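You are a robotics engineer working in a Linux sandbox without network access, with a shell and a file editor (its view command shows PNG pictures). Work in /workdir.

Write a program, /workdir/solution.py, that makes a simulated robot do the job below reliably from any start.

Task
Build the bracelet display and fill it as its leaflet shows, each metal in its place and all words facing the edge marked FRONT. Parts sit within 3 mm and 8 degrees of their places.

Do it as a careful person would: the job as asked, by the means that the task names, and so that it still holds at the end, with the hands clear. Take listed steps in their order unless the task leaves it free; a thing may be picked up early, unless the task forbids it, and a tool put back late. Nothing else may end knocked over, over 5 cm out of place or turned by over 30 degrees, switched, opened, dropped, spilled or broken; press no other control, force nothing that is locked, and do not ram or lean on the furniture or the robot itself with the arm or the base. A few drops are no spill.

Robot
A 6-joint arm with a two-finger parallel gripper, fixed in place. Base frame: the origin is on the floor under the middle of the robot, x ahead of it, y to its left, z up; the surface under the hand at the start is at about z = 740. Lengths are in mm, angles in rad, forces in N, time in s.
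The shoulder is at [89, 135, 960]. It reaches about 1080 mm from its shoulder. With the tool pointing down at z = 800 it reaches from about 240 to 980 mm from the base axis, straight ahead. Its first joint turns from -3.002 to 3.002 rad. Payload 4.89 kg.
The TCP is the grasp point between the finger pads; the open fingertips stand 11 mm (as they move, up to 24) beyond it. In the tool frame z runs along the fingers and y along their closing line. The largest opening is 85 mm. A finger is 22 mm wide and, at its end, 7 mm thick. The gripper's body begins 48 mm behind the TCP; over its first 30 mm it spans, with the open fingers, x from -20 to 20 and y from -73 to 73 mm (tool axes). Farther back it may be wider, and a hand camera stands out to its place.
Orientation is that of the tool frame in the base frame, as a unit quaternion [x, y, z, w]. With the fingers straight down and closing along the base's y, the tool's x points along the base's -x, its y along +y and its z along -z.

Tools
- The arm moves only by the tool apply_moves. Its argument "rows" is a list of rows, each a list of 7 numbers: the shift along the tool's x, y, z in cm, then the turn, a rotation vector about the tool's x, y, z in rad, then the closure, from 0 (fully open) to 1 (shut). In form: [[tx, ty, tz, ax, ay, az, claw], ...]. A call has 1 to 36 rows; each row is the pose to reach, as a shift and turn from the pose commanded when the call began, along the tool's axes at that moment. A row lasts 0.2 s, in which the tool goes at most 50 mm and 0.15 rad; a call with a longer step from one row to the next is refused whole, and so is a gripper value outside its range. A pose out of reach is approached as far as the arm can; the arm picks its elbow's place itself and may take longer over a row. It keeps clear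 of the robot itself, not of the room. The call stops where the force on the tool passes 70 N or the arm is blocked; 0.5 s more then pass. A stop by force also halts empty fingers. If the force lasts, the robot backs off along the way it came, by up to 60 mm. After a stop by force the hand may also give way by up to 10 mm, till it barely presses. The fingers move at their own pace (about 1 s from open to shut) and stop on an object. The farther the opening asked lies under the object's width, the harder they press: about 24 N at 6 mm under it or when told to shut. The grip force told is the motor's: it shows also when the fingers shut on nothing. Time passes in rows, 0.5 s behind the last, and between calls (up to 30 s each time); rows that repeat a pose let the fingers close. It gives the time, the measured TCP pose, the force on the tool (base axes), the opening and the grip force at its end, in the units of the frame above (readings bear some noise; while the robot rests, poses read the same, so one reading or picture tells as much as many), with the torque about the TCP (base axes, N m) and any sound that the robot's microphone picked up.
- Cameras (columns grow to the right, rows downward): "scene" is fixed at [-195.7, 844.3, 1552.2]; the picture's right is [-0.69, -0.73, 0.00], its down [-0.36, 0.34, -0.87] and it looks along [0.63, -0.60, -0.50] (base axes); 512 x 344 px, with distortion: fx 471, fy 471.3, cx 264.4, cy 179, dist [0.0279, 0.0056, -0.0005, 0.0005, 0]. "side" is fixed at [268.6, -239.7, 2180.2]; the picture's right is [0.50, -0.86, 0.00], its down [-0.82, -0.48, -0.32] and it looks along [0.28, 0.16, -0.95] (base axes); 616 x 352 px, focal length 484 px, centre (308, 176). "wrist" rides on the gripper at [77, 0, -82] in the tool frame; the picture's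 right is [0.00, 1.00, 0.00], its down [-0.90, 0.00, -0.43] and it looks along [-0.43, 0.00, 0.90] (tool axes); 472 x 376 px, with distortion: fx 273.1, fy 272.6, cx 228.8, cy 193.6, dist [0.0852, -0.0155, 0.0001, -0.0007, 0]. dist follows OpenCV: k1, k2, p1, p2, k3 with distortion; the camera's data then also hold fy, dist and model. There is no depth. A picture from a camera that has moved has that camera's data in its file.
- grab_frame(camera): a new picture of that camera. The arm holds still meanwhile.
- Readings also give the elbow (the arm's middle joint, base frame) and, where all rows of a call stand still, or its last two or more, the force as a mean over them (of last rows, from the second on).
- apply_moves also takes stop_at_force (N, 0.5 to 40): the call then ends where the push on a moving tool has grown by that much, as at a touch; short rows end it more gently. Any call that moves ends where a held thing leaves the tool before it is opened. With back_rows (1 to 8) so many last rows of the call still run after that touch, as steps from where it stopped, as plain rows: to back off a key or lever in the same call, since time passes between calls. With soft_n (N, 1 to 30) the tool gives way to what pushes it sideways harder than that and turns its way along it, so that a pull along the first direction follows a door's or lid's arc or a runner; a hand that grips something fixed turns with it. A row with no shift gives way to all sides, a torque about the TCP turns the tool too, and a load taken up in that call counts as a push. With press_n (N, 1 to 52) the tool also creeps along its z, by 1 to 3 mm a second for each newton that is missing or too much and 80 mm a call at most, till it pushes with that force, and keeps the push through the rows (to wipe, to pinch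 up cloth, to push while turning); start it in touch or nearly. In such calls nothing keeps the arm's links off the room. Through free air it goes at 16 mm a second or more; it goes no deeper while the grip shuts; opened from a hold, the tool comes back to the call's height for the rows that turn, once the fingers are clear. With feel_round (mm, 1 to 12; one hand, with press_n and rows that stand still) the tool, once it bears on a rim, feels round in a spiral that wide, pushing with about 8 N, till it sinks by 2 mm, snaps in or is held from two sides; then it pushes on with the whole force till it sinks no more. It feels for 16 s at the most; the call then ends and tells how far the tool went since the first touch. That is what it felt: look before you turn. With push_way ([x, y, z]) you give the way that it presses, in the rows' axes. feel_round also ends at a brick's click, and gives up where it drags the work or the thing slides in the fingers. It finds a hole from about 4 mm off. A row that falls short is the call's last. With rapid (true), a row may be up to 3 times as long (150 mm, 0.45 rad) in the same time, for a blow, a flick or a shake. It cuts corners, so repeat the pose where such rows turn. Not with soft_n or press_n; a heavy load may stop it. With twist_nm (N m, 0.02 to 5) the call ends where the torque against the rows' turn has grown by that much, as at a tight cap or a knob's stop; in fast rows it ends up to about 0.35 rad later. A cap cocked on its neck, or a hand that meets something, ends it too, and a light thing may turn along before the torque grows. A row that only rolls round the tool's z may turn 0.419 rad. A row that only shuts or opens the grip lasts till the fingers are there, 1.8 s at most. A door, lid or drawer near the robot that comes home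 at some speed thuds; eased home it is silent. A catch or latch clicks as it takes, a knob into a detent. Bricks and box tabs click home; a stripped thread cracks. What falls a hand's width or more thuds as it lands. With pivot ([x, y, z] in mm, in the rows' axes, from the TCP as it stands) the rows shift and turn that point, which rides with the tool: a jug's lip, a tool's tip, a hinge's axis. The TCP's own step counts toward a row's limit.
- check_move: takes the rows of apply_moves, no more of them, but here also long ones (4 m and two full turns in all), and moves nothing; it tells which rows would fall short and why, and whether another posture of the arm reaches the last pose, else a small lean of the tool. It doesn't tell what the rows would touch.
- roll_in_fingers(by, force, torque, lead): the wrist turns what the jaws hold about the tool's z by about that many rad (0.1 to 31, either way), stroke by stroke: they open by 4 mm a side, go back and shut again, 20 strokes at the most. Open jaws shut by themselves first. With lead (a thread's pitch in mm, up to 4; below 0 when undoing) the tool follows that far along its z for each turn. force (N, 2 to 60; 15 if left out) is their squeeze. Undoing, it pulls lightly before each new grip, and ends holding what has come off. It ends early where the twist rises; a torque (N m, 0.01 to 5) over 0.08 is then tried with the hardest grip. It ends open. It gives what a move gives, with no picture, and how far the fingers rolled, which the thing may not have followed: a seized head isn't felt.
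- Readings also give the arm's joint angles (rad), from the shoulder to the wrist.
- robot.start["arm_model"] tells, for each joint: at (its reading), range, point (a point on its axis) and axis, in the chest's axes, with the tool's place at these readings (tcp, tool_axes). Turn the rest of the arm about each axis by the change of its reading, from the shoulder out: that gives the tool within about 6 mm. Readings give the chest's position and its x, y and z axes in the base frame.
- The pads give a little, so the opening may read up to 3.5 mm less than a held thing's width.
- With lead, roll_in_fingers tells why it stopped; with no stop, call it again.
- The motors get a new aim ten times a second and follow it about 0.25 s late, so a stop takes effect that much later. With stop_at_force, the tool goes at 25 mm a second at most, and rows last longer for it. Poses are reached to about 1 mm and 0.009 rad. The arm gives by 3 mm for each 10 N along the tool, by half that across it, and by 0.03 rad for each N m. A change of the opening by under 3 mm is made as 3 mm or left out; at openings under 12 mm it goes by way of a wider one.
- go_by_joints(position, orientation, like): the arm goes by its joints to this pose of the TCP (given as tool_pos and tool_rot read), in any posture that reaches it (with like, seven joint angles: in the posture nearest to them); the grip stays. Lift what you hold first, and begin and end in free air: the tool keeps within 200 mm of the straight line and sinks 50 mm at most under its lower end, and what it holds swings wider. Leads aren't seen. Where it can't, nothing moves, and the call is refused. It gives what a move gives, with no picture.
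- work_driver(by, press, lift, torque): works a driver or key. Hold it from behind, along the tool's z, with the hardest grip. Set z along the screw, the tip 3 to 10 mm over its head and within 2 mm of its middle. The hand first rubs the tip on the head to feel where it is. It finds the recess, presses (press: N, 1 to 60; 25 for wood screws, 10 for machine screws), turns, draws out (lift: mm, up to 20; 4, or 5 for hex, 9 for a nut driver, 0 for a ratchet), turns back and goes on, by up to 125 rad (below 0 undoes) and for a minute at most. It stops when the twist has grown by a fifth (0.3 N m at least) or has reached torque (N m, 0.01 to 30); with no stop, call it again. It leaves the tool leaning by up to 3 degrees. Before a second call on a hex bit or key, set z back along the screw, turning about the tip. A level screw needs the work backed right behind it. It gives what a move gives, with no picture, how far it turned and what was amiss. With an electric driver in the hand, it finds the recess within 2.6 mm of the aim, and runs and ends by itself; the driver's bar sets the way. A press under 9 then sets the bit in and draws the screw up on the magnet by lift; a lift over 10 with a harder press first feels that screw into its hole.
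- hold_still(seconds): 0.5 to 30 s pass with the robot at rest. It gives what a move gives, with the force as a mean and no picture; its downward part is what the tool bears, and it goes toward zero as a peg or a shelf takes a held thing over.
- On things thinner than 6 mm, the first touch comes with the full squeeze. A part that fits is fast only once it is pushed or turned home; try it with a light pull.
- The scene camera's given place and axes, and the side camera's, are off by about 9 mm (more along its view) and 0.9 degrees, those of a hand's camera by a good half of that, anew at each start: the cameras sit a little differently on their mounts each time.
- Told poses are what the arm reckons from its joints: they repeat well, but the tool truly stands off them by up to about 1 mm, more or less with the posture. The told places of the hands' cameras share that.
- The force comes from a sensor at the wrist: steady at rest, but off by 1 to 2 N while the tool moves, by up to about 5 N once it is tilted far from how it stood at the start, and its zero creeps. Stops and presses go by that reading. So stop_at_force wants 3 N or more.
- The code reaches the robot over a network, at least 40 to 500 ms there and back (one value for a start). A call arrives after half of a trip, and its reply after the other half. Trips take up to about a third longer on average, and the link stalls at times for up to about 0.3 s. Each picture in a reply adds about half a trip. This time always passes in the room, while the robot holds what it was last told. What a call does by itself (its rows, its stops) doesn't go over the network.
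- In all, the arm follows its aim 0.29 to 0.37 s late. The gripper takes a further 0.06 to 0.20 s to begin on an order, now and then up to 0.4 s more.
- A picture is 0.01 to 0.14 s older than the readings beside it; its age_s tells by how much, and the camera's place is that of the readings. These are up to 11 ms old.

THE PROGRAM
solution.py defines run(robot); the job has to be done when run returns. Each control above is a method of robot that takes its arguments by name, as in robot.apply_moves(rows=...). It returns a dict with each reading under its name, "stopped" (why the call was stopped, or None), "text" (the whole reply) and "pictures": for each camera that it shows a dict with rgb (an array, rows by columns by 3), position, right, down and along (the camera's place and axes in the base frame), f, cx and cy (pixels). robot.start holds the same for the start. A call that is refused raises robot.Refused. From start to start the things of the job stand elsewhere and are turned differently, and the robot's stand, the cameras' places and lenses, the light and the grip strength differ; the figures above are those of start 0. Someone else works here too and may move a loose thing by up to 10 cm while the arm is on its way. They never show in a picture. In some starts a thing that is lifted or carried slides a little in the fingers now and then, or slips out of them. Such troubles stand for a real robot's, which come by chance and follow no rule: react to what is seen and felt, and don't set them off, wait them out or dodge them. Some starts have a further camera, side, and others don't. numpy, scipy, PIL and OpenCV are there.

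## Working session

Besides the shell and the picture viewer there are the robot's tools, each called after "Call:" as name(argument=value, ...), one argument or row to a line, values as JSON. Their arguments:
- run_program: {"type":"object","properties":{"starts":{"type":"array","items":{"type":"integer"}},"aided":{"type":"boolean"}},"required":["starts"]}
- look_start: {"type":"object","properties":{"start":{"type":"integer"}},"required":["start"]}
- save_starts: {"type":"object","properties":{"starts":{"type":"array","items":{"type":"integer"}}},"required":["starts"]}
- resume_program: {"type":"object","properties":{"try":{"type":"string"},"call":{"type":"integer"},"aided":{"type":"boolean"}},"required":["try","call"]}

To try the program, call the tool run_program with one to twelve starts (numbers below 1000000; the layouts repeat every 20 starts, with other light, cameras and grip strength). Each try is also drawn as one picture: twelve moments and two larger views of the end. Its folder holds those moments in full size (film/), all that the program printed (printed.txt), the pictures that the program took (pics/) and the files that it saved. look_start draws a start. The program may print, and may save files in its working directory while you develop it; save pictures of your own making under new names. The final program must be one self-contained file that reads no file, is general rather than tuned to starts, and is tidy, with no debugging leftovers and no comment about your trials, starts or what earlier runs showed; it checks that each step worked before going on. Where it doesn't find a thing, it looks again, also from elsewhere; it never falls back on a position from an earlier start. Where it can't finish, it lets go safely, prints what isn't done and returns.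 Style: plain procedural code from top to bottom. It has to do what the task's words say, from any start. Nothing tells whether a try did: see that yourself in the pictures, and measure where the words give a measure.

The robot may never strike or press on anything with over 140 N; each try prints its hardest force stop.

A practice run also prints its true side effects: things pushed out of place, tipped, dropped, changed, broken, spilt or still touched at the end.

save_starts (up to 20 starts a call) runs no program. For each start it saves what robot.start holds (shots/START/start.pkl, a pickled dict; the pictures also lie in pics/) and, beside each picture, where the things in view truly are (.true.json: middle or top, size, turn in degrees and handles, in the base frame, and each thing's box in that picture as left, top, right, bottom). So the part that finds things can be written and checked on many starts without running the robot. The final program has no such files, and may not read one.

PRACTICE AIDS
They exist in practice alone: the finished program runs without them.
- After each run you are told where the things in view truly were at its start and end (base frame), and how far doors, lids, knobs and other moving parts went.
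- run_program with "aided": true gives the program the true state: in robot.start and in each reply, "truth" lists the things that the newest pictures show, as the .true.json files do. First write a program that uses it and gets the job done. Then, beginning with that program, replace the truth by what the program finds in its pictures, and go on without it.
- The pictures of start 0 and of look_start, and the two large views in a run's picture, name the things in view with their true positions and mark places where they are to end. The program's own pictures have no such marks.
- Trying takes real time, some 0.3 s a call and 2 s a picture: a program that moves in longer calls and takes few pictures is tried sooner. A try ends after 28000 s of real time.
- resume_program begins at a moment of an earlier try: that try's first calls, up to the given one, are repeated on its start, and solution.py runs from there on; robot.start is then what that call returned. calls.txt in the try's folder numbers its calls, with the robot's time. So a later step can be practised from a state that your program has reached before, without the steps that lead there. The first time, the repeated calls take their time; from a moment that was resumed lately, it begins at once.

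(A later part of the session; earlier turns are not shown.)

View /workdir/pics/a.png

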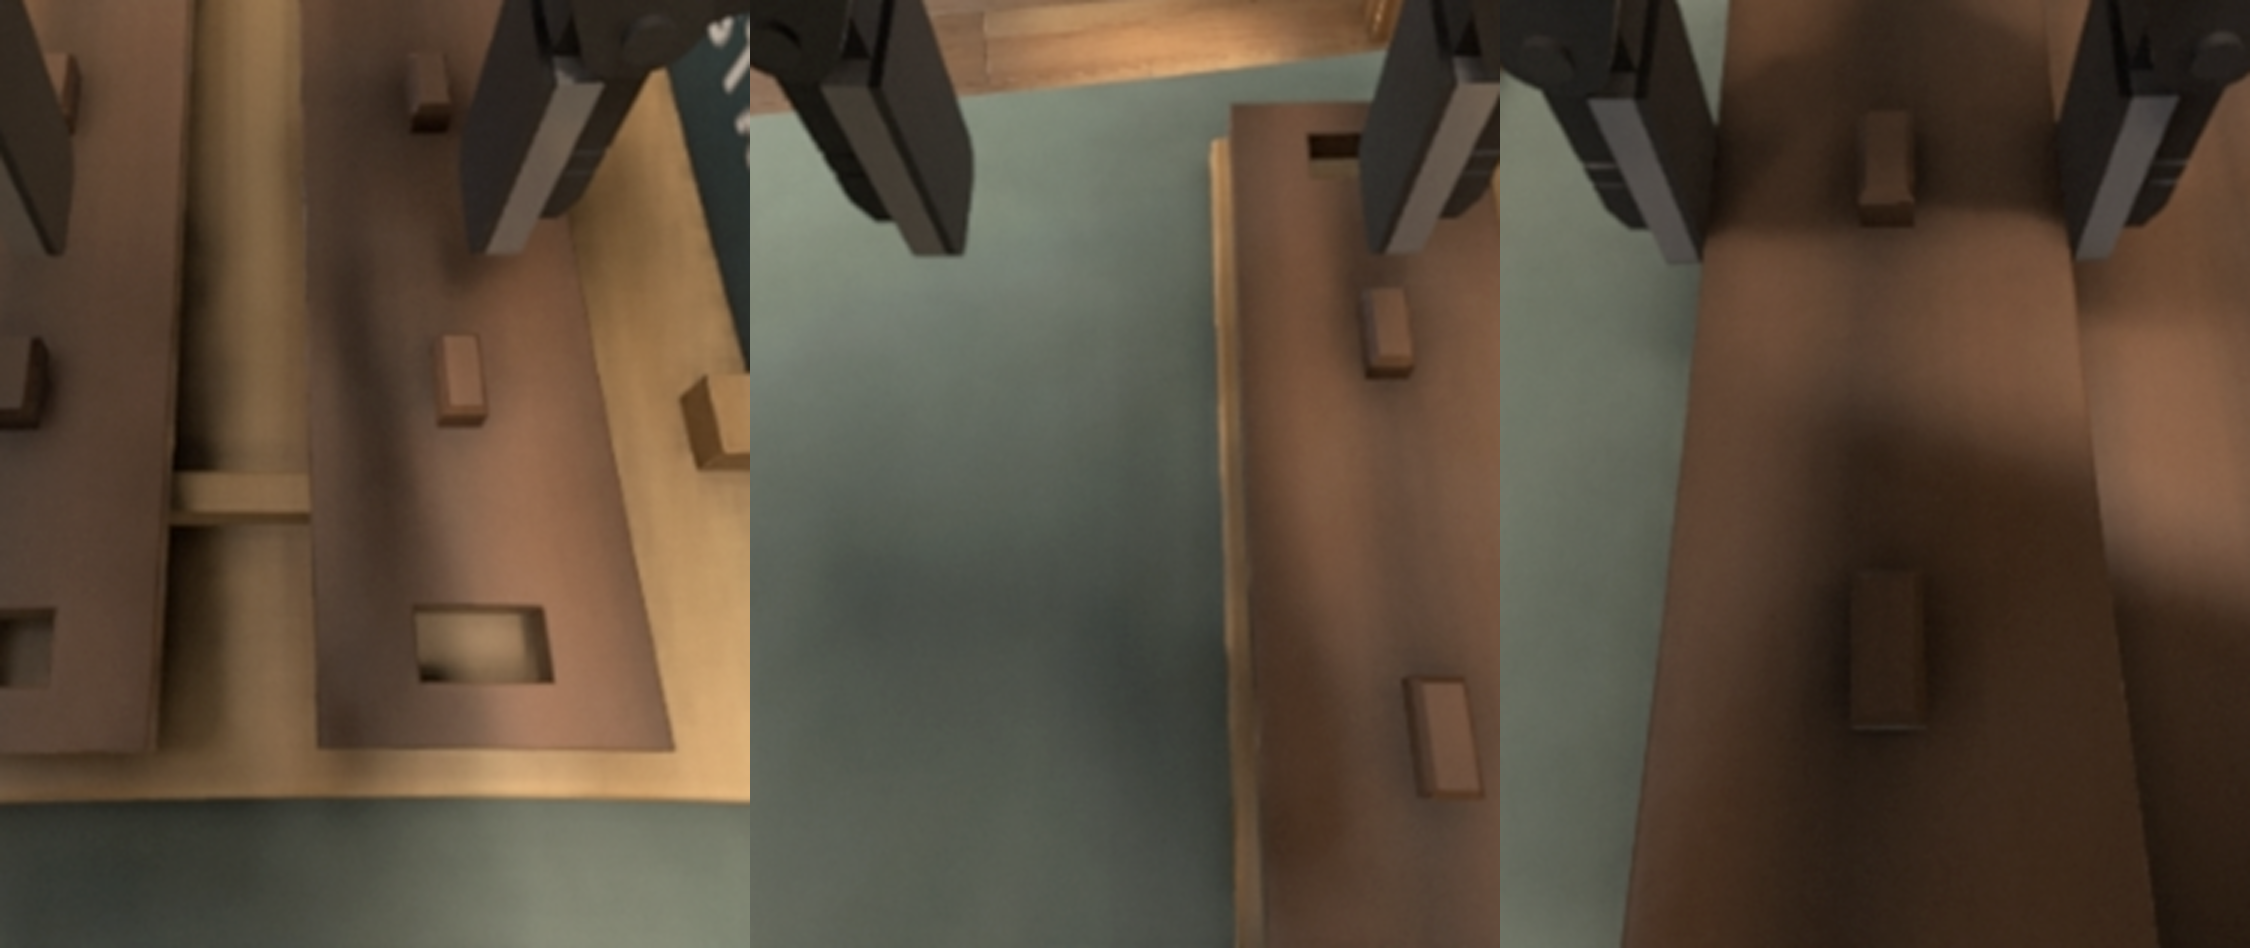

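```bash
cd /workdir/dev; wc -l *.py; cat s0_head.py s1_pose.py s2_shape.py
```

```text
   49 base.py
   33 dbg.py
   19 geo.py
   42 hook.py
   14 id2.py
   42 id3.py
   48 id4.py
   54 ident.py
   11 mont.py
   18 ov.py
   17 s0_head.py
   56 s1_pose.py
  136 s2_shape.py
  141 s3_vision.py
  152 s4_fit.py
  173 s5_move.py
  120 s6_find.py
  258 s7_handle.py
   21 t_cal.py
   32 t_cal2.py
   14 t_cuffs.py
   25 t_find.py
   14 t_fing.py
   16 t_hold.py
   13 t_lay.py
    6 t_leaf.py
   11 t_map.py
   26 t_metal.py
   16 t_plinth.py
    4 t_show.py
   27 tune.py
   89 x_exp1.py
   16 x_survey.py
    8 zoom.py
 1721 total
"""Builds the bracelet display and fills it as its leaflet shows.

Lengths are in mm and angles in degrees unless a name says otherwise; poses are 4 x 4 matrices.
The display's frame is the plinth's: x to the right as seen from FRONT, y to the back, z up.
"""
import cv2
import numpy as np
from scipy.spatial.transform import Rotation

TABLE = 740.0
BOARD_HEIGHT = 8.0
STEP_THICKNESS = 9.0
SIDE_X = 113.0
PEG_X = (-68.0, 0.0, 68.0)

state = {"mount": np.eye(4), "parts": [], "held": None, "claw": 0.0}


# ---------------------------------------------------------------- poses

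def pose(x=0.0, y=0.0, z=0.0, yaw=0.0, pitch=0.0, roll=0.0):
    T = np.eye(4)
    T[:3, :3] = Rotation.from_euler("ZYX", [yaw, pitch, roll], degrees=True).as_matrix()
    T[:3, 3] = x, y, z
    return T


def from_step(step):
    """The pose for a shift (mm) followed by a rotation vector (rad)."""
    T = np.eye(4)
    T[:3, :3] = Rotation.from_rotvec(step[3:]).as_matrix()
    T[:3, 3] = step[:3]
    return T


def to_step(T):
    return np.r_[T[:3, 3], Rotation.from_matrix(T[:3, :3]).as_rotvec()]


def inverse(T):
    return np.linalg.inv(T)


def transform(T, points):
    return np.asarray(points, float) @ T[:3, :3].T + T[:3, 3]


def shifted(T, x=0.0, y=0.0, z=0.0):
    """T, moved along the base's axes."""
    return pose(x, y, z) @ T


def yaw_of(T):
    return np.degrees(np.arctan2(T[1, 0] - T[0, 1], T[0, 0] + T[1, 1]))


def tilt_of(T):
    return np.degrees(np.arccos(np.clip(T[2, 2], -1, 1)))


def levelled(T):
    return pose(*T[:3, 3], yaw_of(T))


def wrap(angle):
    return (angle + 180) % 360 - 180


def apart(A, B):
    """Distance and angle between two poses."""
    step = to_step(inverse(A) @ B)
    return np.linalg.norm(step[:3]), np.degrees(np.linalg.norm(step[3:]))


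# ---------------------------------------------------------------- shapes
# A shape is a set of points on a part's edges and a set of boxes that fill the part.
# An edge point is a row of: place, direction, the two faces' normals, the two faces' extents.

def edge(start, end, normal_a, normal_b, across_a, across_b, spacing):
    start, end = np.array(start, float), np.array(end, float)
    length = np.linalg.norm(end - start)
    count = max(2, int(length / spacing + 0.47))
    margin = min(1.5 / length, 0.3)
    places = start + np.linspace(margin, 1 - margin, count)[:, None] * (end - start)
    rest = np.r_[(end - start) / length, normal_a, normal_b, across_a, across_b]
    return np.c_[places, np.tile(rest, (count, 1))]


def box_edges(low, high, spacing, without=()):
    """The edges of a box, but for those that border on a face in `without`, such as "-z"."""
    corners, axes, rows = np.array([low, high], float), np.eye(3), []
    size = corners[1] - corners[0]
    for along, a, b in ((0, 1, 2), (1, 0, 2), (2, 0, 1)):
        for i in (0, 1):
            for j in (0, 1):
                if "-+"[i] + "xyz"[a] in without or "-+"[j] + "xyz"[b] in without:
                    continue
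                start = axes[along] * corners[0] + axes[a] * corners[i] + axes[b] * corners[j]
                normal_a, normal_b = axes[a] * (2 * i - 1), axes[b] * (2 * j - 1)
                rows.append(edge(start, start + axes[along] * size, normal_a, normal_b,
                                 -normal_b * size[b], -normal_a * size[a], spacing))
    return np.vstack(rows)


def hole_edges(x, y, z, half_x, half_y, depth, spacing):
    """The rim of a rectangular hole in a top face."""
    centre, rows = np.array([x, y, z], float), []
    for out, along in (([half_x, 0, 0], [0, half_y, 0]), ([0, half_y, 0], [half_x, 0, 0])):
        for side in (np.array(out, float), -np.array(out, float)):
            normal = -side / np.linalg.norm(side)
            rows.append(edge(centre + side - along, centre + side + along, [0, 0, 1], normal,
                             -20 * normal, [0, 0, -depth], spacing))
    return np.vstack(rows)


def oval_edges(a, b, z, angles, faces):
    """Points on an oval. `faces` holds two normals and two extents as (outward, upward) pairs."""
    c, s, zero = np.cos(np.radians(angles)), np.sin(np.radians(angles)), np.zeros(len(angles))
    out = np.c_[b * c, a * s, zero] / np.hypot(b * c, a * s)[:, None]
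    vectors = [out * outward + [0, 0, upward] for outward, upward in faces]
    return np.hstack([np.c_[a * c, b * s, zero + z], np.cross([0, 0, 1], out)] + vectors)


def make_shape(edges, boxes, crease=1.0):
    """`crease` tells how well an edge shows where both of its faces are in sight."""
    edges, boxes = np.vstack(edges), np.array(boxes, float).reshape(-1, 2, 3)
    points = np.vstack([edges[:, :3], boxes.reshape(-1, 3)])
    return {"edges": edges, "boxes": boxes, "crease": crease, "hull": np.array([[points.min(0), points.max(0)]])}


def plate_edges(outline, half, spacing):
    """The edges of a plate across x whose outline, as (y, z) pairs, runs anticlockwise."""
    corners = np.array([[0, y, z] for y, z in outline], float)
    ways = np.roll(corners, -1, 0) - corners
    normals = np.cross(ways, [1, 0, 0]) / np.linalg.norm(ways, axis=1)[:, None]
    across, rows = np.array([half, 0, 0]), []
    for i, corner in enumerate(corners):
        for side in (across, -across):
            rows.append(edge(corner + side, corner + side + ways[i], side / half, normals[i],
                             -12 * normals[i], -2 * side, spacing))
        rows.append(edge(corner - across, corner + across, normals[i - 1], normals[i],
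                         -ways[i - 1], ways[i], spacing / 4))
    return np.vstack(rows)


def plinth_shape():
    body = [-134.8, -94.8, 0], [134.8, 94.8, 17.8]
    slots = [hole_edges(x, 0, 17.8, 5.8, 40.9, 13, 3.0) for x in (-SIDE_X, SIDE_X)]
    return make_shape([box_edges(*body, 6.0), *slots], [body])


def board_shape():
    body = [-135, -140, 0], [135, 140, BOARD_HEIGHT]
    return make_shape([box_edges(*body, 8.0)], [body])


def side_shape(half=5.0, end=87.5, riser=-8.5, post=61.5, low=26.0, high=62.0, top=115.0, tab=10.0, rise=8.0, bevel=1.0, fork=2.3, tab1=-57.5, tab2=22.5):
    """Its origin is in the middle of the shoulder that rests on the plinth."""
    def tab_at(y, z):
        return [(y + tab, z), (y + tab, z + rise - bevel), (y + tab - bevel, z + rise),
                (y - tab + bevel, z + rise), (y - tab, z + rise - bevel), (y - tab, z)]
    outline = [(-end, 0), (end, 0), (end, top), (74.5 + fork, top), (74.5 + fork, 97), (74.5 - fork, 97), (74.5 - fork, top),
               (post, top), (post, high), *tab_at(tab2, high), (riser, high), (riser, low), *tab_at(tab1, low),
               (-end, low)]
    blocks = [(-end, end, low), (riser, end, high), (post, end, 97), (post, 74.5 - fork, top), (74.5 + fork, end, top),
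              (tab1 - tab, tab1 + tab, low + rise - bevel), (tab2 - tab, tab2 + tab, high + rise - bevel)]
    boxes = [([-half, front, 0], [half, back, height]) for front, back, height in blocks]
    return make_shape([plate_edges(outline, half, 3.5)], boxes + [([-5, -40, -13], [5, 40, 0])])


def step_shape(a=127.9, b=26.9, t=9.0, bottom=0.0, pa=7.9, pb=3.7, ph=16.3, ha=5.7, hb=10.6):
    plank = [-a, -b, bottom], [a, b, t]
    pegs = [([x - pa, -pb, t], [x + pa, pb, ph]) for x in PEG_X]
    holes = [hole_edges(x, 0, t, ha, hb, 9, 2.0) for x in (-SIDE_X, SIDE_X)]
    return make_shape([box_edges(*plank, 5.0), *holes, *[box_edges(*peg, 1.5) for peg in pegs]], [plank, *pegs])


def sign_shape(a=127.9, b=1.9, h=44.0):
    """Its words are on the face towards -y."""
    body = [-a, -b, 0], [a, b, h]
    return make_shape([box_edges(*body, 3.0)], [body])


def former_shape(a=27.3, b=19.9, shoulder=21.8, inset=2.4, top=26.0, foot=0.0):
    angles, bevel = np.arange(0, 360, 4.0), (0.87, 0.49)
    rims = [oval_edges(a, b, foot, angles, [(1, 0), (0, -1), (0, 22), (-20, 0)]),
            oval_edges(a, b, shoulder, angles, [(1, 0), bevel, (0, -22), (-10, 18)]),
            oval_edges(a - inset, b - inset, top, angles, [(0, 1), bevel, (-20, 0), (10, -18)])]
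    return make_shape(rims, [([-x, -y, 0], [x, y, 24]) for x, y in ((25.5, 6), (19, 14), (9, 18.5))], crease=0.15)


def cuff_shape(a=30.8, b=23.3, wall=2.0, top=15.0, gap=32.0, foot=0.0):
    """Its gap is towards +y, its words towards -y."""
    angles, rims = np.linspace(92 + gap, 448 - gap, 60), []
    for inset, outward in ((0, 1), (wall, -1)):
        rims.append(oval_edges(a - inset, b - inset, top, angles, [(0, 1), (outward, 0), (-20 * outward, 0), (0, -15)]))
        rims.append(oval_edges(a - inset, b - inset, foot, angles[::2], [(0, -1), (outward, 0), (-20 * outward, 0), (0, 15)]))
    for angle, way in ((90 + gap, 1), (90 - gap, -1)):
        end = oval_edges(a - wall / 2, b - wall / 2, top, np.array([angle]), [(1, 0)])[0]
        place, along, out = end[:3], way * end[3:6], end[6:9]
        rims.append(edge(place - out, place + out, [0, 0, 1], -along, 20 * along, [0, 0, -15], 0.7))
        for side in (out, -out):
            rims.append(edge(place + side, place + side - [0, 0, 15], side, -along, 20 * along, -2 * side, 2.5))
    return make_shape(rims, [])


SHAPES = {"plinth": plinth_shape(), "board": board_shape(), "side": side_shape(), "step": step_shape(),
          "sign": sign_shape(), "former": former_shape(), "cuff": cuff_shape()}
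```

```bash
cd /workdir/dev; cat s3_vision.py s4_fit.py
```

```text
# ---------------------------------------------------------------- pictures

def make_view(picture, tool=None, opening=None):
    """A picture with its camera; `tool` and `opening` are given for the wrist camera."""
    told = np.eye(4)
    axes = np.array([picture["right"], picture["down"], picture["along"]], float).T
    told[:3, :3] = Rotation.from_matrix(axes).as_matrix()
    told[:3, 3] = picture["position"]
    light = 400 * (np.asarray(picture["rgb"], np.float32) / 255) ** 2.2
    return {"image": cv2.GaussianBlur(light, (0, 0), 0.6), "told": told, "tool": tool, "opening": opening, "held": [],
            "focal": np.array([picture["f"], picture.get("fy", picture["f"])], float),
            "centre": np.array([picture["cx"], picture["cy"]], float) - 0.5,
            "dist": np.array(picture.get("dist", np.zeros(5)), float)}


def camera_of(view):
    return view["told"] if view["tool"] is None else view["told"] @ state["mount"]


def project(view, points):
    """Pixels of points in the base frame, and whether each lies in the picture."""
    local = transform(inverse(camera_of(view)), points)
    depth = np.maximum(local[..., 2], 1.0)
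    x, y = local[..., 0] / depth, local[..., 1] / depth
    k1, k2, p1, p2, k3 = view["dist"]
    r2 = np.minimum(x * x + y * y, 2.0)
    radial = 1 + r2 * (k1 + r2 * (k2 + r2 * k3))
    bent = np.stack([x * radial + 2 * p1 * x * y + p2 * (r2 + 2 * x * x),
                     y * radial + p1 * (r2 + 2 * y * y) + 2 * p2 * x * y], -1)
    pixels = bent * view["focal"] + view["centre"]
    height, width = view["image"].shape[:2]
    inside = (local[..., 2] > 20) & (pixels > 3).all(-1) & (pixels < [width - 4, height - 4]).all(-1)
    return pixels, inside


def sample(image, pixels):
    """The image's values at an array of pixels."""
    flat = pixels.reshape(-1, 2).astype(np.float32)
    padded = np.resize(flat, (len(flat) // 1024 + 1, 1024, 2))
    values = cv2.remap(image, padded, None, cv2.INTER_LINEAR, borderMode=cv2.BORDER_REPLICATE)
    return values.reshape(-1, *image.shape[2:])[:len(flat)].reshape(pixels.shape[:-1] + image.shape[2:])


def fingertip(opening):
    """How far the fingertips stand beyond the TCP at this opening."""
    return np.sqrt(57.15 ** 2 - (opening / 2 - 5.5) ** 2) - 32.6


def gripper_boxes(opening):
    """Boxes that hold the fingers and their linkage, in the tool frame."""
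    inner, tip = opening / 2, fingertip(opening)
    finger = np.array([[[-11.5, inner - 0.5, tip - 40], [11.5, inner + 7.5, tip]],
                       [[-8.0, inner, tip - 40], [8.0, inner + 15.0, tip - 6.0]],
                       [[-10.0, inner, tip - 45], [10.0, inner + 22.0, tip - 24.0]],
                       [[-19.0, inner, tip - 62], [19.0, inner + 31.0, tip - 38.0]],
                       [[-20.0, max(inner - 22.0, 5), -80], [20.0, 73.0, -48.0]]])
    other = finger.copy()
    other[:, :, 1] = -finger[:, ::-1, 1]
    return np.concatenate([finger, other])


def hidden(eye, points, T, boxes, shrink):
    """Which points lie behind, or in, the boxes at pose T as seen from the eye."""
    back = inverse(T)
    eye = transform(back, eye)
    rays = (transform(back, points) - eye)[:, None, :] + 1e-9
    low, high = (boxes[:, 0] + shrink - eye) / rays, (boxes[:, 1] - shrink - eye) / rays
    enter, leave = np.minimum(low, high).max(-1), np.maximum(low, high).min(-1)
    return ((enter < leave) & (enter < 1) & (leave > 0)).any(1)


def blocked(view, points, others):
    """Which points the gripper or the other parts, as (shape, pose) pairs, hide in this view."""
    eye, result = camera_of(view)[:3, 3], np.zeros(len(points), bool)
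    if view["tool"] is not None:
        result |= hidden(eye, points, view["tool"], gripper_boxes(view["opening"] + 2.5), -0.8)
    for shape, T in [*others, *view["held"]]:
        if len(shape["boxes"]):
            result |= hidden(eye, points, T, shape["boxes"], 0.3)
    return result


def visible_edges(view, shape, T, others=()):
    """The shape's edge points in sight: their rows, pixels, normals in the picture and weights."""
    rows = shape["edges"]
    points = transform(T, rows[:, :3])
    pixels, inside = project(view, points)
    to_eye = transform(inverse(T), camera_of(view)[:3, 3]) - rows[:, :3]
    facing = np.c_[(rows[:, 6:9] * to_eye).sum(1) > 0, (rows[:, 9:12] * to_eye).sum(1) > 0]
    keep = np.flatnonzero(inside & facing.any(1))
    keep = keep[~blocked(view, points[keep], [(shape, T), *others])]
    rows, pixels, facing = rows[keep], pixels[keep], facing[keep]
    along = project(view, transform(T, rows[:, :3] + rows[:, 3:6]))[0] - pixels
    scale = np.linalg.norm(along, axis=1) + 1e-9
    normals = np.c_[-along[:, 1], along[:, 0]] / scale[:, None]
    weights = np.clip(scale * np.linalg.norm(to_eye[keep], axis=1) / view["focal"][0] * 1.5, 0, 1)
    weights = np.where(facing.all(1), shape["crease"] * weights, weights)
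    for face in (0, 1):
        far = project(view, transform(T, rows[:, :3] + rows[:, 12 + 3 * face:15 + 3 * face]))[0]
        narrow = facing[:, face] & (np.abs(((far - pixels) * normals).sum(1)) < 3)
        weights = np.where(narrow, 0.3 * weights, weights)
    return rows, pixels, normals, weights


def contrast_across(image, pixels, normals, offsets):
    """How strongly the colour changes along each normal, at these offsets from each pixel."""
    places = pixels[..., None, :] + normals[..., None, :] * offsets[:, None]
    across = normals[..., None, :]
    along = across[..., ::-1] * [1, -1]
    ahead = sample(image, places + 0.8 * across + 0.7 * along) + sample(image, places + 0.8 * across - 0.7 * along)
    behind = sample(image, places - 0.8 * across + 0.7 * along) + sample(image, places - 0.8 * across - 0.7 * along)
    return np.linalg.norm(ahead - behind, axis=-1) / 2, (ahead + behind).mean(-1) / 4


def nearest_edges(view, pixels, normals, reach):
    """For each pixel the way along its normal to the likeliest edge, and that edge's clearness."""
    offsets = np.arange(-reach - 0.5, reach + 0.6, 0.5)
    change, level = contrast_across(view["image"], pixels, normals, offsets)
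    left, middle, right = change[:, :-2], change[:, 1:-1], change[:, 2:]
    strength = middle / (level[:, 1:-1] + 4)
    clearness = strength ** 2 / (strength ** 2 + 0.2 ** 2) * ((middle >= left) & (middle > right))
    best = (clearness * strength ** 0.3 * np.exp(-(offsets[1:-1] / reach) ** 2 * 1.5)).argmax(1)
    at = np.arange(len(pixels)), best
    bend = np.minimum(left[at] - 2 * middle[at] + right[at], -1e-6)
    return offsets[1:-1][best] + np.clip(0.25 * (left[at] - right[at]) / bend, -0.5, 0.5), clearness[at]


def edge_equations(view, shape, T, others, reach, frame):
    """Misses in pixels with their weights, and their slopes by a motion of the frame and of the camera."""
    rows, pixels, normals, weights = visible_edges(view, shape, T, others)
    if not len(rows):
        return np.zeros(0), np.zeros(0), np.zeros(0), np.zeros((0, 6)), np.zeros((0, 6))
    miss, clearness = nearest_edges(view, pixels, normals, reach)
    to_camera, points = inverse(camera_of(view)) @ frame, transform(inverse(frame) @ T, rows[:, :3])
    local = transform(to_camera, points)
    slope = np.c_[normals, -(normals * local[:, :2]).sum(1) / local[:, 2]] * view["focal"][0] / local[:, 2:]
    in_frame = slope @ to_camera[:3, :3]
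    trust = clearness / (1 + (miss / max(0.35 * reach, 0.6)) ** 2) ** 2
    return miss, weights, trust, np.c_[in_frame, np.cross(points, in_frame)], -np.c_[slope, np.cross(local, slope)]


# ---------------------------------------------------------------- fitting shapes to pictures

def leeway(x, y, z, about_x, about_y, about_z):
    """How far a part is expected to be off a guess, in its own frame (mm and degrees)."""
    return np.r_[x, y, z, np.radians([about_x, about_y, about_z])]


LYING = leeway(15, 15, 1.0, 0.15, 0.15, 15)
LOOSE = leeway(15, 15, 8, 10, 10, 15)
SEATED = leeway(2, 2, 1.0, 0.5, 0.5, 3)


def fit_group(bodies, views, spread, others=(), reaches=(6, 4, 3, 2, 2)):
    """Moves (shape, pose) pairs as one onto the edges in the views; returns the first one's new pose."""
    guess, stiffness = bodies[0][1], np.diag(3.0 / spread ** 2)
    frame = guess
    for reach in reaches:
        moved = [(shape, frame @ inverse(guess) @ T) for shape, T in bodies]
        matrix, vector = stiffness.copy(), stiffness @ to_step(inverse(frame) @ guess)
        for i, (shape, T) in enumerate(moved):
            for view in views:
                miss, weights, trust, slopes, _ = edge_equations(
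                    view, shape, T, [*moved[:i], *moved[i + 1:], *others], reach, frame)
                matrix += slopes.T @ (slopes * (weights * trust)[:, None])
                vector += slopes.T @ (weights * trust * miss)
        frame = frame @ from_step(np.linalg.solve(matrix, vector))
    return frame


def agreement(kind, views, T, others=()):
    """The share of the part's outline, at pose T, that the views confirm."""
    found, total = 0.0, 0.0
    for view in views:
        _, weights, trust, _, _ = edge_equations(view, SHAPES[kind], T, others, 2.5, T)
        found, total = found + weights @ trust, total + weights.sum()
    return found / max(total, 0.3 * len(SHAPES[kind]["edges"]))


def fit(kind, views, guess, spread, others=(), reaches=(6, 4, 3, 2, 2)):
    """The pose that lays a part's edges on the edges in the views, and its agreement with them."""
    T = fit_group([(SHAPES[kind], guess)], views, spread, others, reaches)
    return T, agreement(kind, views, T, others)


def fit_mount(views, plinth, mount):
    """Fits the plinth's pose and the wrist camera's seat on the hand together, from these guesses."""
    prior = np.diag(0.3 / np.r_[leeway(30, 30, 0.03, 0.02, 0.02, 10), leeway(5, 5, 7, 0.7, 0.7, 0.7)] ** 2)
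    T, state["mount"] = plinth, mount
    for reach in (12, 10, 8, 6, 5, 4, 3, 3, 2, 2, 2):
        matrix, vector = prior.copy(), prior @ np.r_[to_step(inverse(T) @ plinth), -to_step(state["mount"])]
        for view in views:
            miss, weights, trust, by_part, by_camera = edge_equations(view, SHAPES["plinth"], T, (), reach, T)
            slopes = np.c_[by_part, by_camera]
            matrix += slopes.T @ (slopes * (weights * trust)[:, None])
            vector += slopes.T @ (weights * trust * miss)
        step = np.linalg.solve(matrix, vector)
        T, state["mount"] = T @ from_step(step[:6]), state["mount"] @ from_step(step[6:])
    return agreement("plinth", views, T), T, state["mount"]


def calibrate(views, plinth):
    """Finds how the wrist camera really sits on the hand; returns the plinth's pose and its agreement."""
    best = fit_mount(views, plinth, np.eye(4))
    for shift in np.vstack([np.eye(3), -np.eye(3)]) * 7:
        trials = [fit_mount(views, plinth, pose(*shift)), fit_mount(views, best[1] @ pose(*shift * [1, 1, 0]), best[2])]
        best = max(best, *trials, key=lambda trial: trial[0])
    score, plinth, state["mount"] = best
    return plinth, score


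def colours_at(views, T, points, others=()):
    """The colours that the views show at these points of a part."""
    places, colours = transform(T, points), [np.zeros((0, 3))]
    for view in views:
        pixels, inside = project(view, places)
        colours.append(sample(view["image"], pixels)[inside & ~blocked(view, places, others)])
    return np.vstack(colours)


def patch(x_range, y_range, z, count=9):
    x, y = np.meshgrid(np.linspace(*x_range, count), np.linspace(*y_range, count))
    return np.c_[x.ravel(), y.ravel(), np.full(x.size, z)]


# ---------------------------------------------------------------- searching the table

def gripper_mask(view):
    mask = np.zeros(view["image"].shape[:2], np.uint8)
    if view["tool"] is not None:
        for box in gripper_boxes(view["opening"]):
            corners = [[box[i, 0], box[j, 1], box[k, 2]] for i in (0, 1) for j in (0, 1) for k in (0, 1)]
            pixels = project(view, transform(view["tool"], corners))[0]
            cv2.fillConvexPoly(mask, cv2.convexHull(np.int32(np.clip(pixels, -9999, 9999))), 1)
    return mask.astype(np.float32)


def edge_maps(view, x, y, z):
    """The picture as seen from above on a grid at height z, as one map of edges for each 15 degrees."""
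    pixels, inside = project(view, np.stack([x, y, np.full(x.shape, z)], -1))
    seen = cv2.erode(np.uint8(inside & (sample(gripper_mask(view), pixels) < 0.5)), np.ones((3, 3))) > 0
    image = np.log(cv2.GaussianBlur(sample(view["image"], pixels), (0, 0), 0.5) + 6)
    dx, dy = (cv2.Sobel(image, -1, *order) / 4 for order in ((1, 0), (0, 1)))
    xx, xy, yy = ((a * b).sum(-1) for a, b in ((dx, dx), (dx, dy), (dy, dy)))
    change = np.sqrt(xx + yy)
    ridge = np.maximum(change - cv2.GaussianBlur(change, (0, 0), 1.5), 0)
    clearness, maps = ridge ** 2 / (ridge ** 2 + 0.05 ** 2), []
    for angle in np.radians(np.arange(0, 360, 30)):
        aligned = np.maximum((xx - yy) * np.cos(angle) + 2 * xy * np.sin(angle), 0) / (xx + yy + 1e-9)
        response = cv2.GaussianBlur(np.float32(clearness * aligned ** 3), (0, 0), 0.9)
        maps.append(np.where(seen, np.minimum(1.6 * response, 1), 0.15))
    return np.float32(maps)


def search(view, kind, centre, radius, z, count, cell=2.0):
    """The likeliest poses in a view for an upright part whose origin is at height z."""
    rows, yaw_step, yaw_range = OUTLINES[kind]
    pad = int(np.linalg.norm(rows[:, :2], axis=1).max() / cell) + 2
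    ticks = np.arange(-int(radius / cell) - pad, int(radius / cell) + pad + 1) * cell
    x, y = np.meshgrid(centre[0] + ticks, centre[1] + ticks)
    maps = {height: edge_maps(view, x, y, z + height) for height in set(rows[:, 2])}
    size = len(ticks) - 2 * pad
    best, best_yaw = np.zeros((size, size), np.float32), np.zeros((size, size))
    across = np.degrees(np.arctan2(rows[:, 4], rows[:, 3])) + 90
    for yaw in np.arange(0, yaw_range, yaw_step):
        cells = np.rint(transform(pose(yaw=yaw), rows[:, :3])[:, :2] / cell).astype(int) + pad
        directions = np.rint((across + yaw) / 15).astype(int) % 12
        score = np.zeros((size, size), np.float32)
        for (i, j), height, direction in zip(cells, rows[:, 2], directions):
            score += maps[height][direction, j:j + size, i:i + size]
        best_yaw[score > best] = yaw
        best = np.maximum(best, score)
    peaks = np.argwhere(best >= cv2.dilate(best, np.ones((int(24 / cell) | 1,) * 2)))
    peaks = peaks[np.argsort(-best[tuple(peaks.T)])[:count]]
    return [(best[j, i] / len(rows), pose(x[j + pad, i + pad], y[j + pad, i + pad], z, best_yaw[j, i]))
            for j, i in peaks]


def level_edges(kind, heights, every):
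    """Every so many of a shape's level edge points at these heights."""
    rows = SHAPES[kind]["edges"]
    return rows[np.isin(rows[:, 2].round(1), heights) & (np.abs(rows[:, 5]) < 0.1)][::every]


# What each kind is searched by: its edge points, and the step and the range of its turn.
OUTLINES = {"plinth": (level_edges("plinth", [17.8], 3), 2, 180),
            "board": (level_edges("board", [BOARD_HEIGHT], 2), 2, 180),
            "side": (level_edges("side", [26, 34, 62, 70, 115], 4), 3, 360),
            "step": (level_edges("step", [STEP_THICKNESS], 4), 2, 180),
            "sign": (level_edges("sign", [0, 44], 6), 2, 180),
            "former": (level_edges("former", [0, 21.8], 4), 15, 180),
            "cuff": (level_edges("cuff", [15], 3), 15, 360)}
```

```bash
cd /workdir/dev; cat s5_move.py s6_find.py
```

```text
# ---------------------------------------------------------------- moving
# The hand frame is the tool frame turned upright: z up, y along the closing line, the camera at -x.

UPRIGHT = np.diag([-1.0, 1.0, -1.0, 1.0])
CAMERA_IN_HAND = np.array([-77.0, 0.0, 80.0])
ROLL_LIMIT = 168.0


def note(reply):
    """Keeps the readings of a reply."""
    tool = np.eye(4)
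    tool[:3, :3] = Rotation.from_quat(reply["tool_rot"]).as_matrix()
    tool[:3, 3] = reply["tool_pos"]
    state.update(hand=tool @ UPRIGHT, opening=reply["grip_width"], force=np.array(reply["force"], float),
                 squeeze=reply["finger_force"], stopped=reply["stopped"])


def wrist_of(hand):
    return transform(hand, [0, 0, 242]) - [60, 0, 960]


def heading(hand):
    """The yaw at which the last joint is in the middle of its range, for a hand at this place."""
    x, y, _ = wrist_of(hand)
    return np.degrees(np.arctan2(y, x) - np.arcsin(min(133 / np.hypot(x, y), 1)))


def roll_of(hand):
    return wrap(yaw_of(hand) - heading(hand))


def stretch(hand):
    """How far the pose lies beyond the arm's reach; below zero it is within."""
    x, y, z = wrist_of(hand)
    return np.hypot(np.sqrt(max(x * x + y * y - 133 ** 2, 0)) - 100, z) - 812


def within_reach(hand):
    """The pose itself, or the nearest one towards the robot that the arm can take."""
    while stretch(hand) > 0:
        hand = shifted(hand, *(-5 * hand[:2, 3] / np.linalg.norm(hand[:2, 3])))
    roll = roll_of(hand)
    return hand @ pose(yaw=np.clip(roll, -ROLL_LIMIT, ROLL_LIMIT) - roll)


def between(start, end, share):
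    """A pose on the straight way, turned so that the last joint stays in its range."""
    leans = [to_step(inverse(levelled(T)) @ T) for T in (start, end)]
    lean = from_step(leans[0] + share * (leans[1] - leans[0]))
    place = start[:3, 3] + share * (end[:3, 3] - start[:3, 3])
    turn = roll_of(end) - roll_of(start) + wrap(heading(end) - heading(start))
    return pose(*place, yaw_of(start) + share * turn) @ lean


def send(robot, poses, **options):
    """Drives the hand through these poses, one row each."""
    back = inverse(state["hand"] @ UPRIGHT)
    steps = [to_step(back @ T @ UPRIGHT) for T in poses]
    rows = [[*map(float, step[:3] / 10), *map(float, step[3:]), state["claw"]] for step in steps]
    note(robot.apply_moves(rows=rows, **options))


def move(robot, goal, pace=45.0, **options):
    """Moves the hand straight to a pose, starting and ending gently; tells whether nothing stopped it."""
    for _ in range(4):
        start = state["hand"]
        way = np.linalg.norm(goal[:3, 3] - start[:3, 3])
        turn = 8 * apart(start, between(start, goal, 1 / 8))[1]
        count = int(np.ceil(1.6 * max(way / pace, turn / 7.5, 0.1)))
        shares = 0.5 - 0.5 * np.cos(np.pi * np.arange(1, count + 1) / count)
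        if count > 36:
            shares = np.minimum(np.arange(1, 37) * 1.6 / count, 1)
        send(robot, [between(start, goal, share) for share in shares], **options)
        if state["stopped"] or shares[-1] == 1:
            break
    return not state["stopped"]


def settle(robot, goal):
    """Brings the hand to a pose as closely as the arm allows."""
    for _ in range(5):
        if not move(robot, goal, 15.0):
            return False
        miss = to_step(inverse(goal) @ state["hand"])
        if np.hypot(miss[0], miss[1]) < 0.3 and np.abs(miss[3:]).max() < 0.003:
            break
    return True


def creep(robot, goal, stride, force):
    """Moves in short rows until the goal or a touch; tells whether it got there untouched."""
    start = state["hand"]
    count = int(np.clip(np.ceil(apart(start, goal)[0] / stride), 1, 36))
    send(robot, [between(start, goal, (i + 1) / count) for i in range(count)], stop_at_force=force)
    return not state["stopped"]


def grip(robot, opening):
    state["claw"] = float(np.clip(1 - opening / 85.3, 0, 1))
    send(robot, [state["hand"]])


def look(robot):
    """A new view from the wrist camera."""
    view = make_view(robot.grab_frame(camera="wrist")["pictures"]["wrist"], np.eye(4), state["opening"])
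    view["tool"] = view["told"] @ state["tool_in_camera"]
    state["hand"] = view["tool"] @ UPRIGHT
    if state["held"]:
        view["held"] = [(SHAPES[state["held"]["kind"]], state["hand"] @ state["in_hand"])]
    return view


def viewpoint(target, yaw, distance, lean=0.0):
    """The hand pose from which the camera has a point in clear view at this distance."""
    hand = pose(yaw=yaw, pitch=-lean)
    sight = hand[:3, :3] @ pose(pitch=-14)[:3, :3] @ [0, 0, -distance]
    return within_reach(shifted(hand, *(np.asarray(target) - sight - transform(hand, CAMERA_IN_HAND))))


# ---------------------------------------------------------------- keeping clear

def obstacles(*left_out):
    """Points on everything known that stands on the table."""
    clouds = [transform(part["pose"], SHAPES[part["kind"]]["edges"][::2, :3]) for part in state["parts"]
              if not any(part is other for other in (state["held"], *left_out))]
    return np.vstack([np.zeros((1, 3)), *clouds])


def gap_below(T, boxes, points):
    """The least distance between the points and the boxes at pose T, or the space above the boxes."""
    local = transform(inverse(T), points)
    local = local[np.hypot(local[:, 0], local[:, 1]) < 200][:, None, :]
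    outside = np.maximum(boxes[:, 0] - local, (local - boxes[:, 1]) * [1, 1, 0]).clip(0)
    return np.linalg.norm(outside, axis=-1).min(initial=200.0)


def hand_boxes(opening):
    """Boxes that hold the gripper and its camera, in the hand frame."""
    fingers = np.sort(gripper_boxes(opening) * [-1, 1, -1], axis=1)
    return np.concatenate([fingers, [[[-42, -45, 78], [42, 45, 200]], [[-102, -28, 62], [0, 28, 200]]]])


def clearance(hand, points):
    """How much room the hand and what it holds have at a pose."""
    room = min(gap_below(hand, hand_boxes(state["opening"]), points), hand[2, 3] - 25 - TABLE - 30)
    if state["held"]:
        T, hull = hand @ state["in_hand"], SHAPES[state["held"]["kind"]]["hull"]
        room = min(room, gap_below(T, hull, points), T[2, 3] + hull[0, 0, 2] - TABLE - 20)
    return room


def raised(hand, room):
    """The pose, lifted until it has this much room."""
    points = obstacles()
    while clearance(within_reach(hand), points) < room and hand[2, 3] < TABLE + 400:
        hand = shifted(hand, z=5)
    return within_reach(hand)


def travel(robot, goal):
    """Takes the hand to a pose, over whatever stands in the way."""
    start, points = state["hand"], obstacles()
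    room = min(20.0, clearance(start, points), clearance(goal, points)) - 1
    if apart(start, goal)[0] > 150:
        room = 20.0
    for lift in range(0, 300, 10):
        height = min(start[2, 3], goal[2, 3]) + lift
        first, last = (within_reach(shifted(T, z=max(height - T[2, 3], 0))) for T in (start, goal))
        if all(clearance(between(first, last, share), points) >= room for share in np.linspace(0, 1, 21)):
            break
    stages = [T for T, end in ((first, start), (last, goal)) if apart(T, end)[0] > 1] + [goal]
    return all(move(robot, T) for T in stages)


# ---------------------------------------------------------------- finding the parts

COUNT = {"board": 2, "side": 2, "step": 2, "sign": 1, "former": 6, "cuff": 6}
REST_HEIGHT = {"plinth": 0, "board": 0, "side": 24, "step": 18, "sign": 12, "former": 4, "cuff": 4}
CONFIRMED = {"plinth": 0.45, "board": 0.4, "side": 0.42, "step": 0.38, "sign": 0.4, "former": 0.35, "cuff": 0.3}


def parts_of(kind):
    return [part for part in state["parts"] if part["kind"] == kind]


def bodies_of(parts):
    return [(SHAPES[part["kind"]], part["pose"]) for part in parts]


def hiding(*parts):
    """The other known parts, which may hide these."""
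    return bodies_of([other for other in state["parts"]
                      if not any(other is part for part in (state["held"], *parts))])


def aim_of(view):
    """The point of the table in the middle of a view."""
    camera = camera_of(view)
    return camera[:3, 3] + camera[:3, 2] * (TABLE - camera[2, 3]) / camera[2, 2]


def bearing(point):
    return np.degrees(np.arctan2(point[1], point[0]))


def lettering(views, T, points, others):
    """How much the brightness varies over these points of a part, as it does where words stand."""
    colours = colours_at(views, T, points, others)
    return np.std(np.log(colours.mean(1) + 4)) if len(colours) > 30 else 0.0


def looks_right(kind, views, T):
    """Whether the colours and the pose suit a part of this kind."""
    if kind == "former":
        top = colours_at(views, T, patch((-17, 17), (-10, 10), 26, 5), hiding())
        return len(top) > 10 and np.percentile(top.mean(1), 70) < 0.6 * state["plinth_light"]
    if kind == "cuff":
        return all(apart(T, other["pose"])[0] > 35 or other["placed"] for other in parts_of("former"))
    return True


def discover(kind, views):
    """Adds the parts of a kind that the views show and that aren't known yet."""
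    fits = []
    for view in views:
        radius = 1.1 * (camera_of(view)[2, 3] - TABLE)
        for _, guess in search(view, kind, aim_of(view), radius, TABLE + REST_HEIGHT[kind], 8):
            if not any(apart(guess, T)[0] < 8 and score > CONFIRMED[kind] + 0.1 for T, score in fits):
                fits.append(fit(kind, views, guess, LYING if kind == "board" else LOOSE, hiding()))
    for T, score in sorted(fits, key=lambda pair: -pair[1]):
        known = parts_of(kind)
        if (score > CONFIRMED[kind] and len(known) < COUNT[kind] and looks_right(kind, views, T)
                and all(apart(T, other["pose"])[0] > (150 if kind == "board" else 30) for other in known)):
            state["parts"].append({"kind": kind, "pose": T, "placed": False})
            show(f"found {kind} {score:.2f}", T)


def view_from(robot, hand):
    travel(robot, hand)
    return look(robot)


def views_round(robot, spots):
    """Views of spots round the plinth, each as (away from the robot, to its left, turn, distance, lean)."""
    frame = state["workplace"]
    return [view_from(robot, raised(viewpoint(transform(frame, [x, y, 0]), yaw_of(frame) + turn, distance, lean), 20))
            for x, y, turn, distance, lean in spots]


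def find_plinth(robot):
    """Finds the plinth and its FRONT, and calibrates the wrist camera on it."""
    scene = make_view(robot.start["pictures"]["scene"])
    T = search(scene, "plinth", (450, 0), 800, TABLE, 3, 4.0)[0][1]
    views = [view_from(robot, viewpoint(T[:3, 3], bearing(T[:, 3]), 370))]
    T = search(views[0], "plinth", T[:3, 3], 150, TABLE, 1, 3.0)[0][1]
    state["workplace"] = pose(*T[:2, 3], TABLE + 18, bearing(T[:, 3]))
    views += views_round(robot, [(0, -60, 0, 300, 25), (0, -170, 0, 330, 0), (0, -50, -110, 230, 0),
                                 (-40, 0, 0, 190, 0), (0, 50, 90, 230, 0), (0, 170, 0, 330, 0)])
    T, score = calibrate(views, T)
    words = [lettering(views, T @ pose(yaw=turn), patch((-22, 22), (-90, -80), 18, 15), ()) for turn in (0, 180)]
    state["parts"].append({"kind": "plinth", "pose": T @ pose(yaw=180 * np.argmax(words)), "placed": True})
    state["plinth_light"] = np.median(colours_at(views, T, patch((-90, 90), (-70, 70), 18)).mean(1))
    show(f"plinth {score:.2f} {np.round(words, 2)}", state["parts"][0]["pose"])


def sign_face(views, T):
    x, z = np.meshgrid(np.linspace(-100, 100, 60), np.linspace(14, 32, 7))
    facing = [view for view in views if transform(inverse(T), camera_of(view)[:3, 3])[1] < -40]
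    return lettering(facing, T, np.c_[x.ravel(), np.full(x.size, -2.5), z.ravel()], ())


def survey(robot):
    views = views_round(robot, [(-90, 290, 0, 350, 0), (-30, 350, 30, 300, 15), (80, 300, -30, 300, 0)])
    for kind in ("side", "step", "sign", "board"):
        discover(kind, views)
    for sign in parts_of("sign"):
        words = [sign_face(views, sign["pose"] @ pose(yaw=turn)) for turn in (0, 180)]
        sign["pose"] = sign["pose"] @ pose(yaw=180 * np.argmax(words))
        print("sign words", words)
    views = views_round(robot, [(x, y, 0, 260, 0) for x, y in ((130, -210), (-10, -210), (-150, -210),
                                                               (-150, -370), (-10, -370), (130, -370))])
    for kind in ("board", "former", "cuff"):
        discover(kind, views)
    for cuff in parts_of("cuff"):
        rim = oval_edges(29.8, 22.3, 15, np.linspace(130, 410, 40), [])[:, :3]
        colours = np.log(colours_at(views, cuff["pose"], rim, hiding(cuff)) + 2)
        cuff["tint"] = np.median(colours[:, [0, 2]] - colours[:, [1]], axis=0)
    cuffs = sorted(parts_of("cuff"), key=lambda cuff: cuff["tint"][0] - cuff["tint"][1])
    cuffs[2:] = sorted(cuffs[2:], key=lambda cuff: cuff["tint"].sum())
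    for i, cuff in enumerate(cuffs):
        cuff["metal"] = ("aluminium", "brass", "copper")[i // 2]
        show(cuff["metal"] + str(np.round(cuff["tint"], 2)), cuff["pose"])
```

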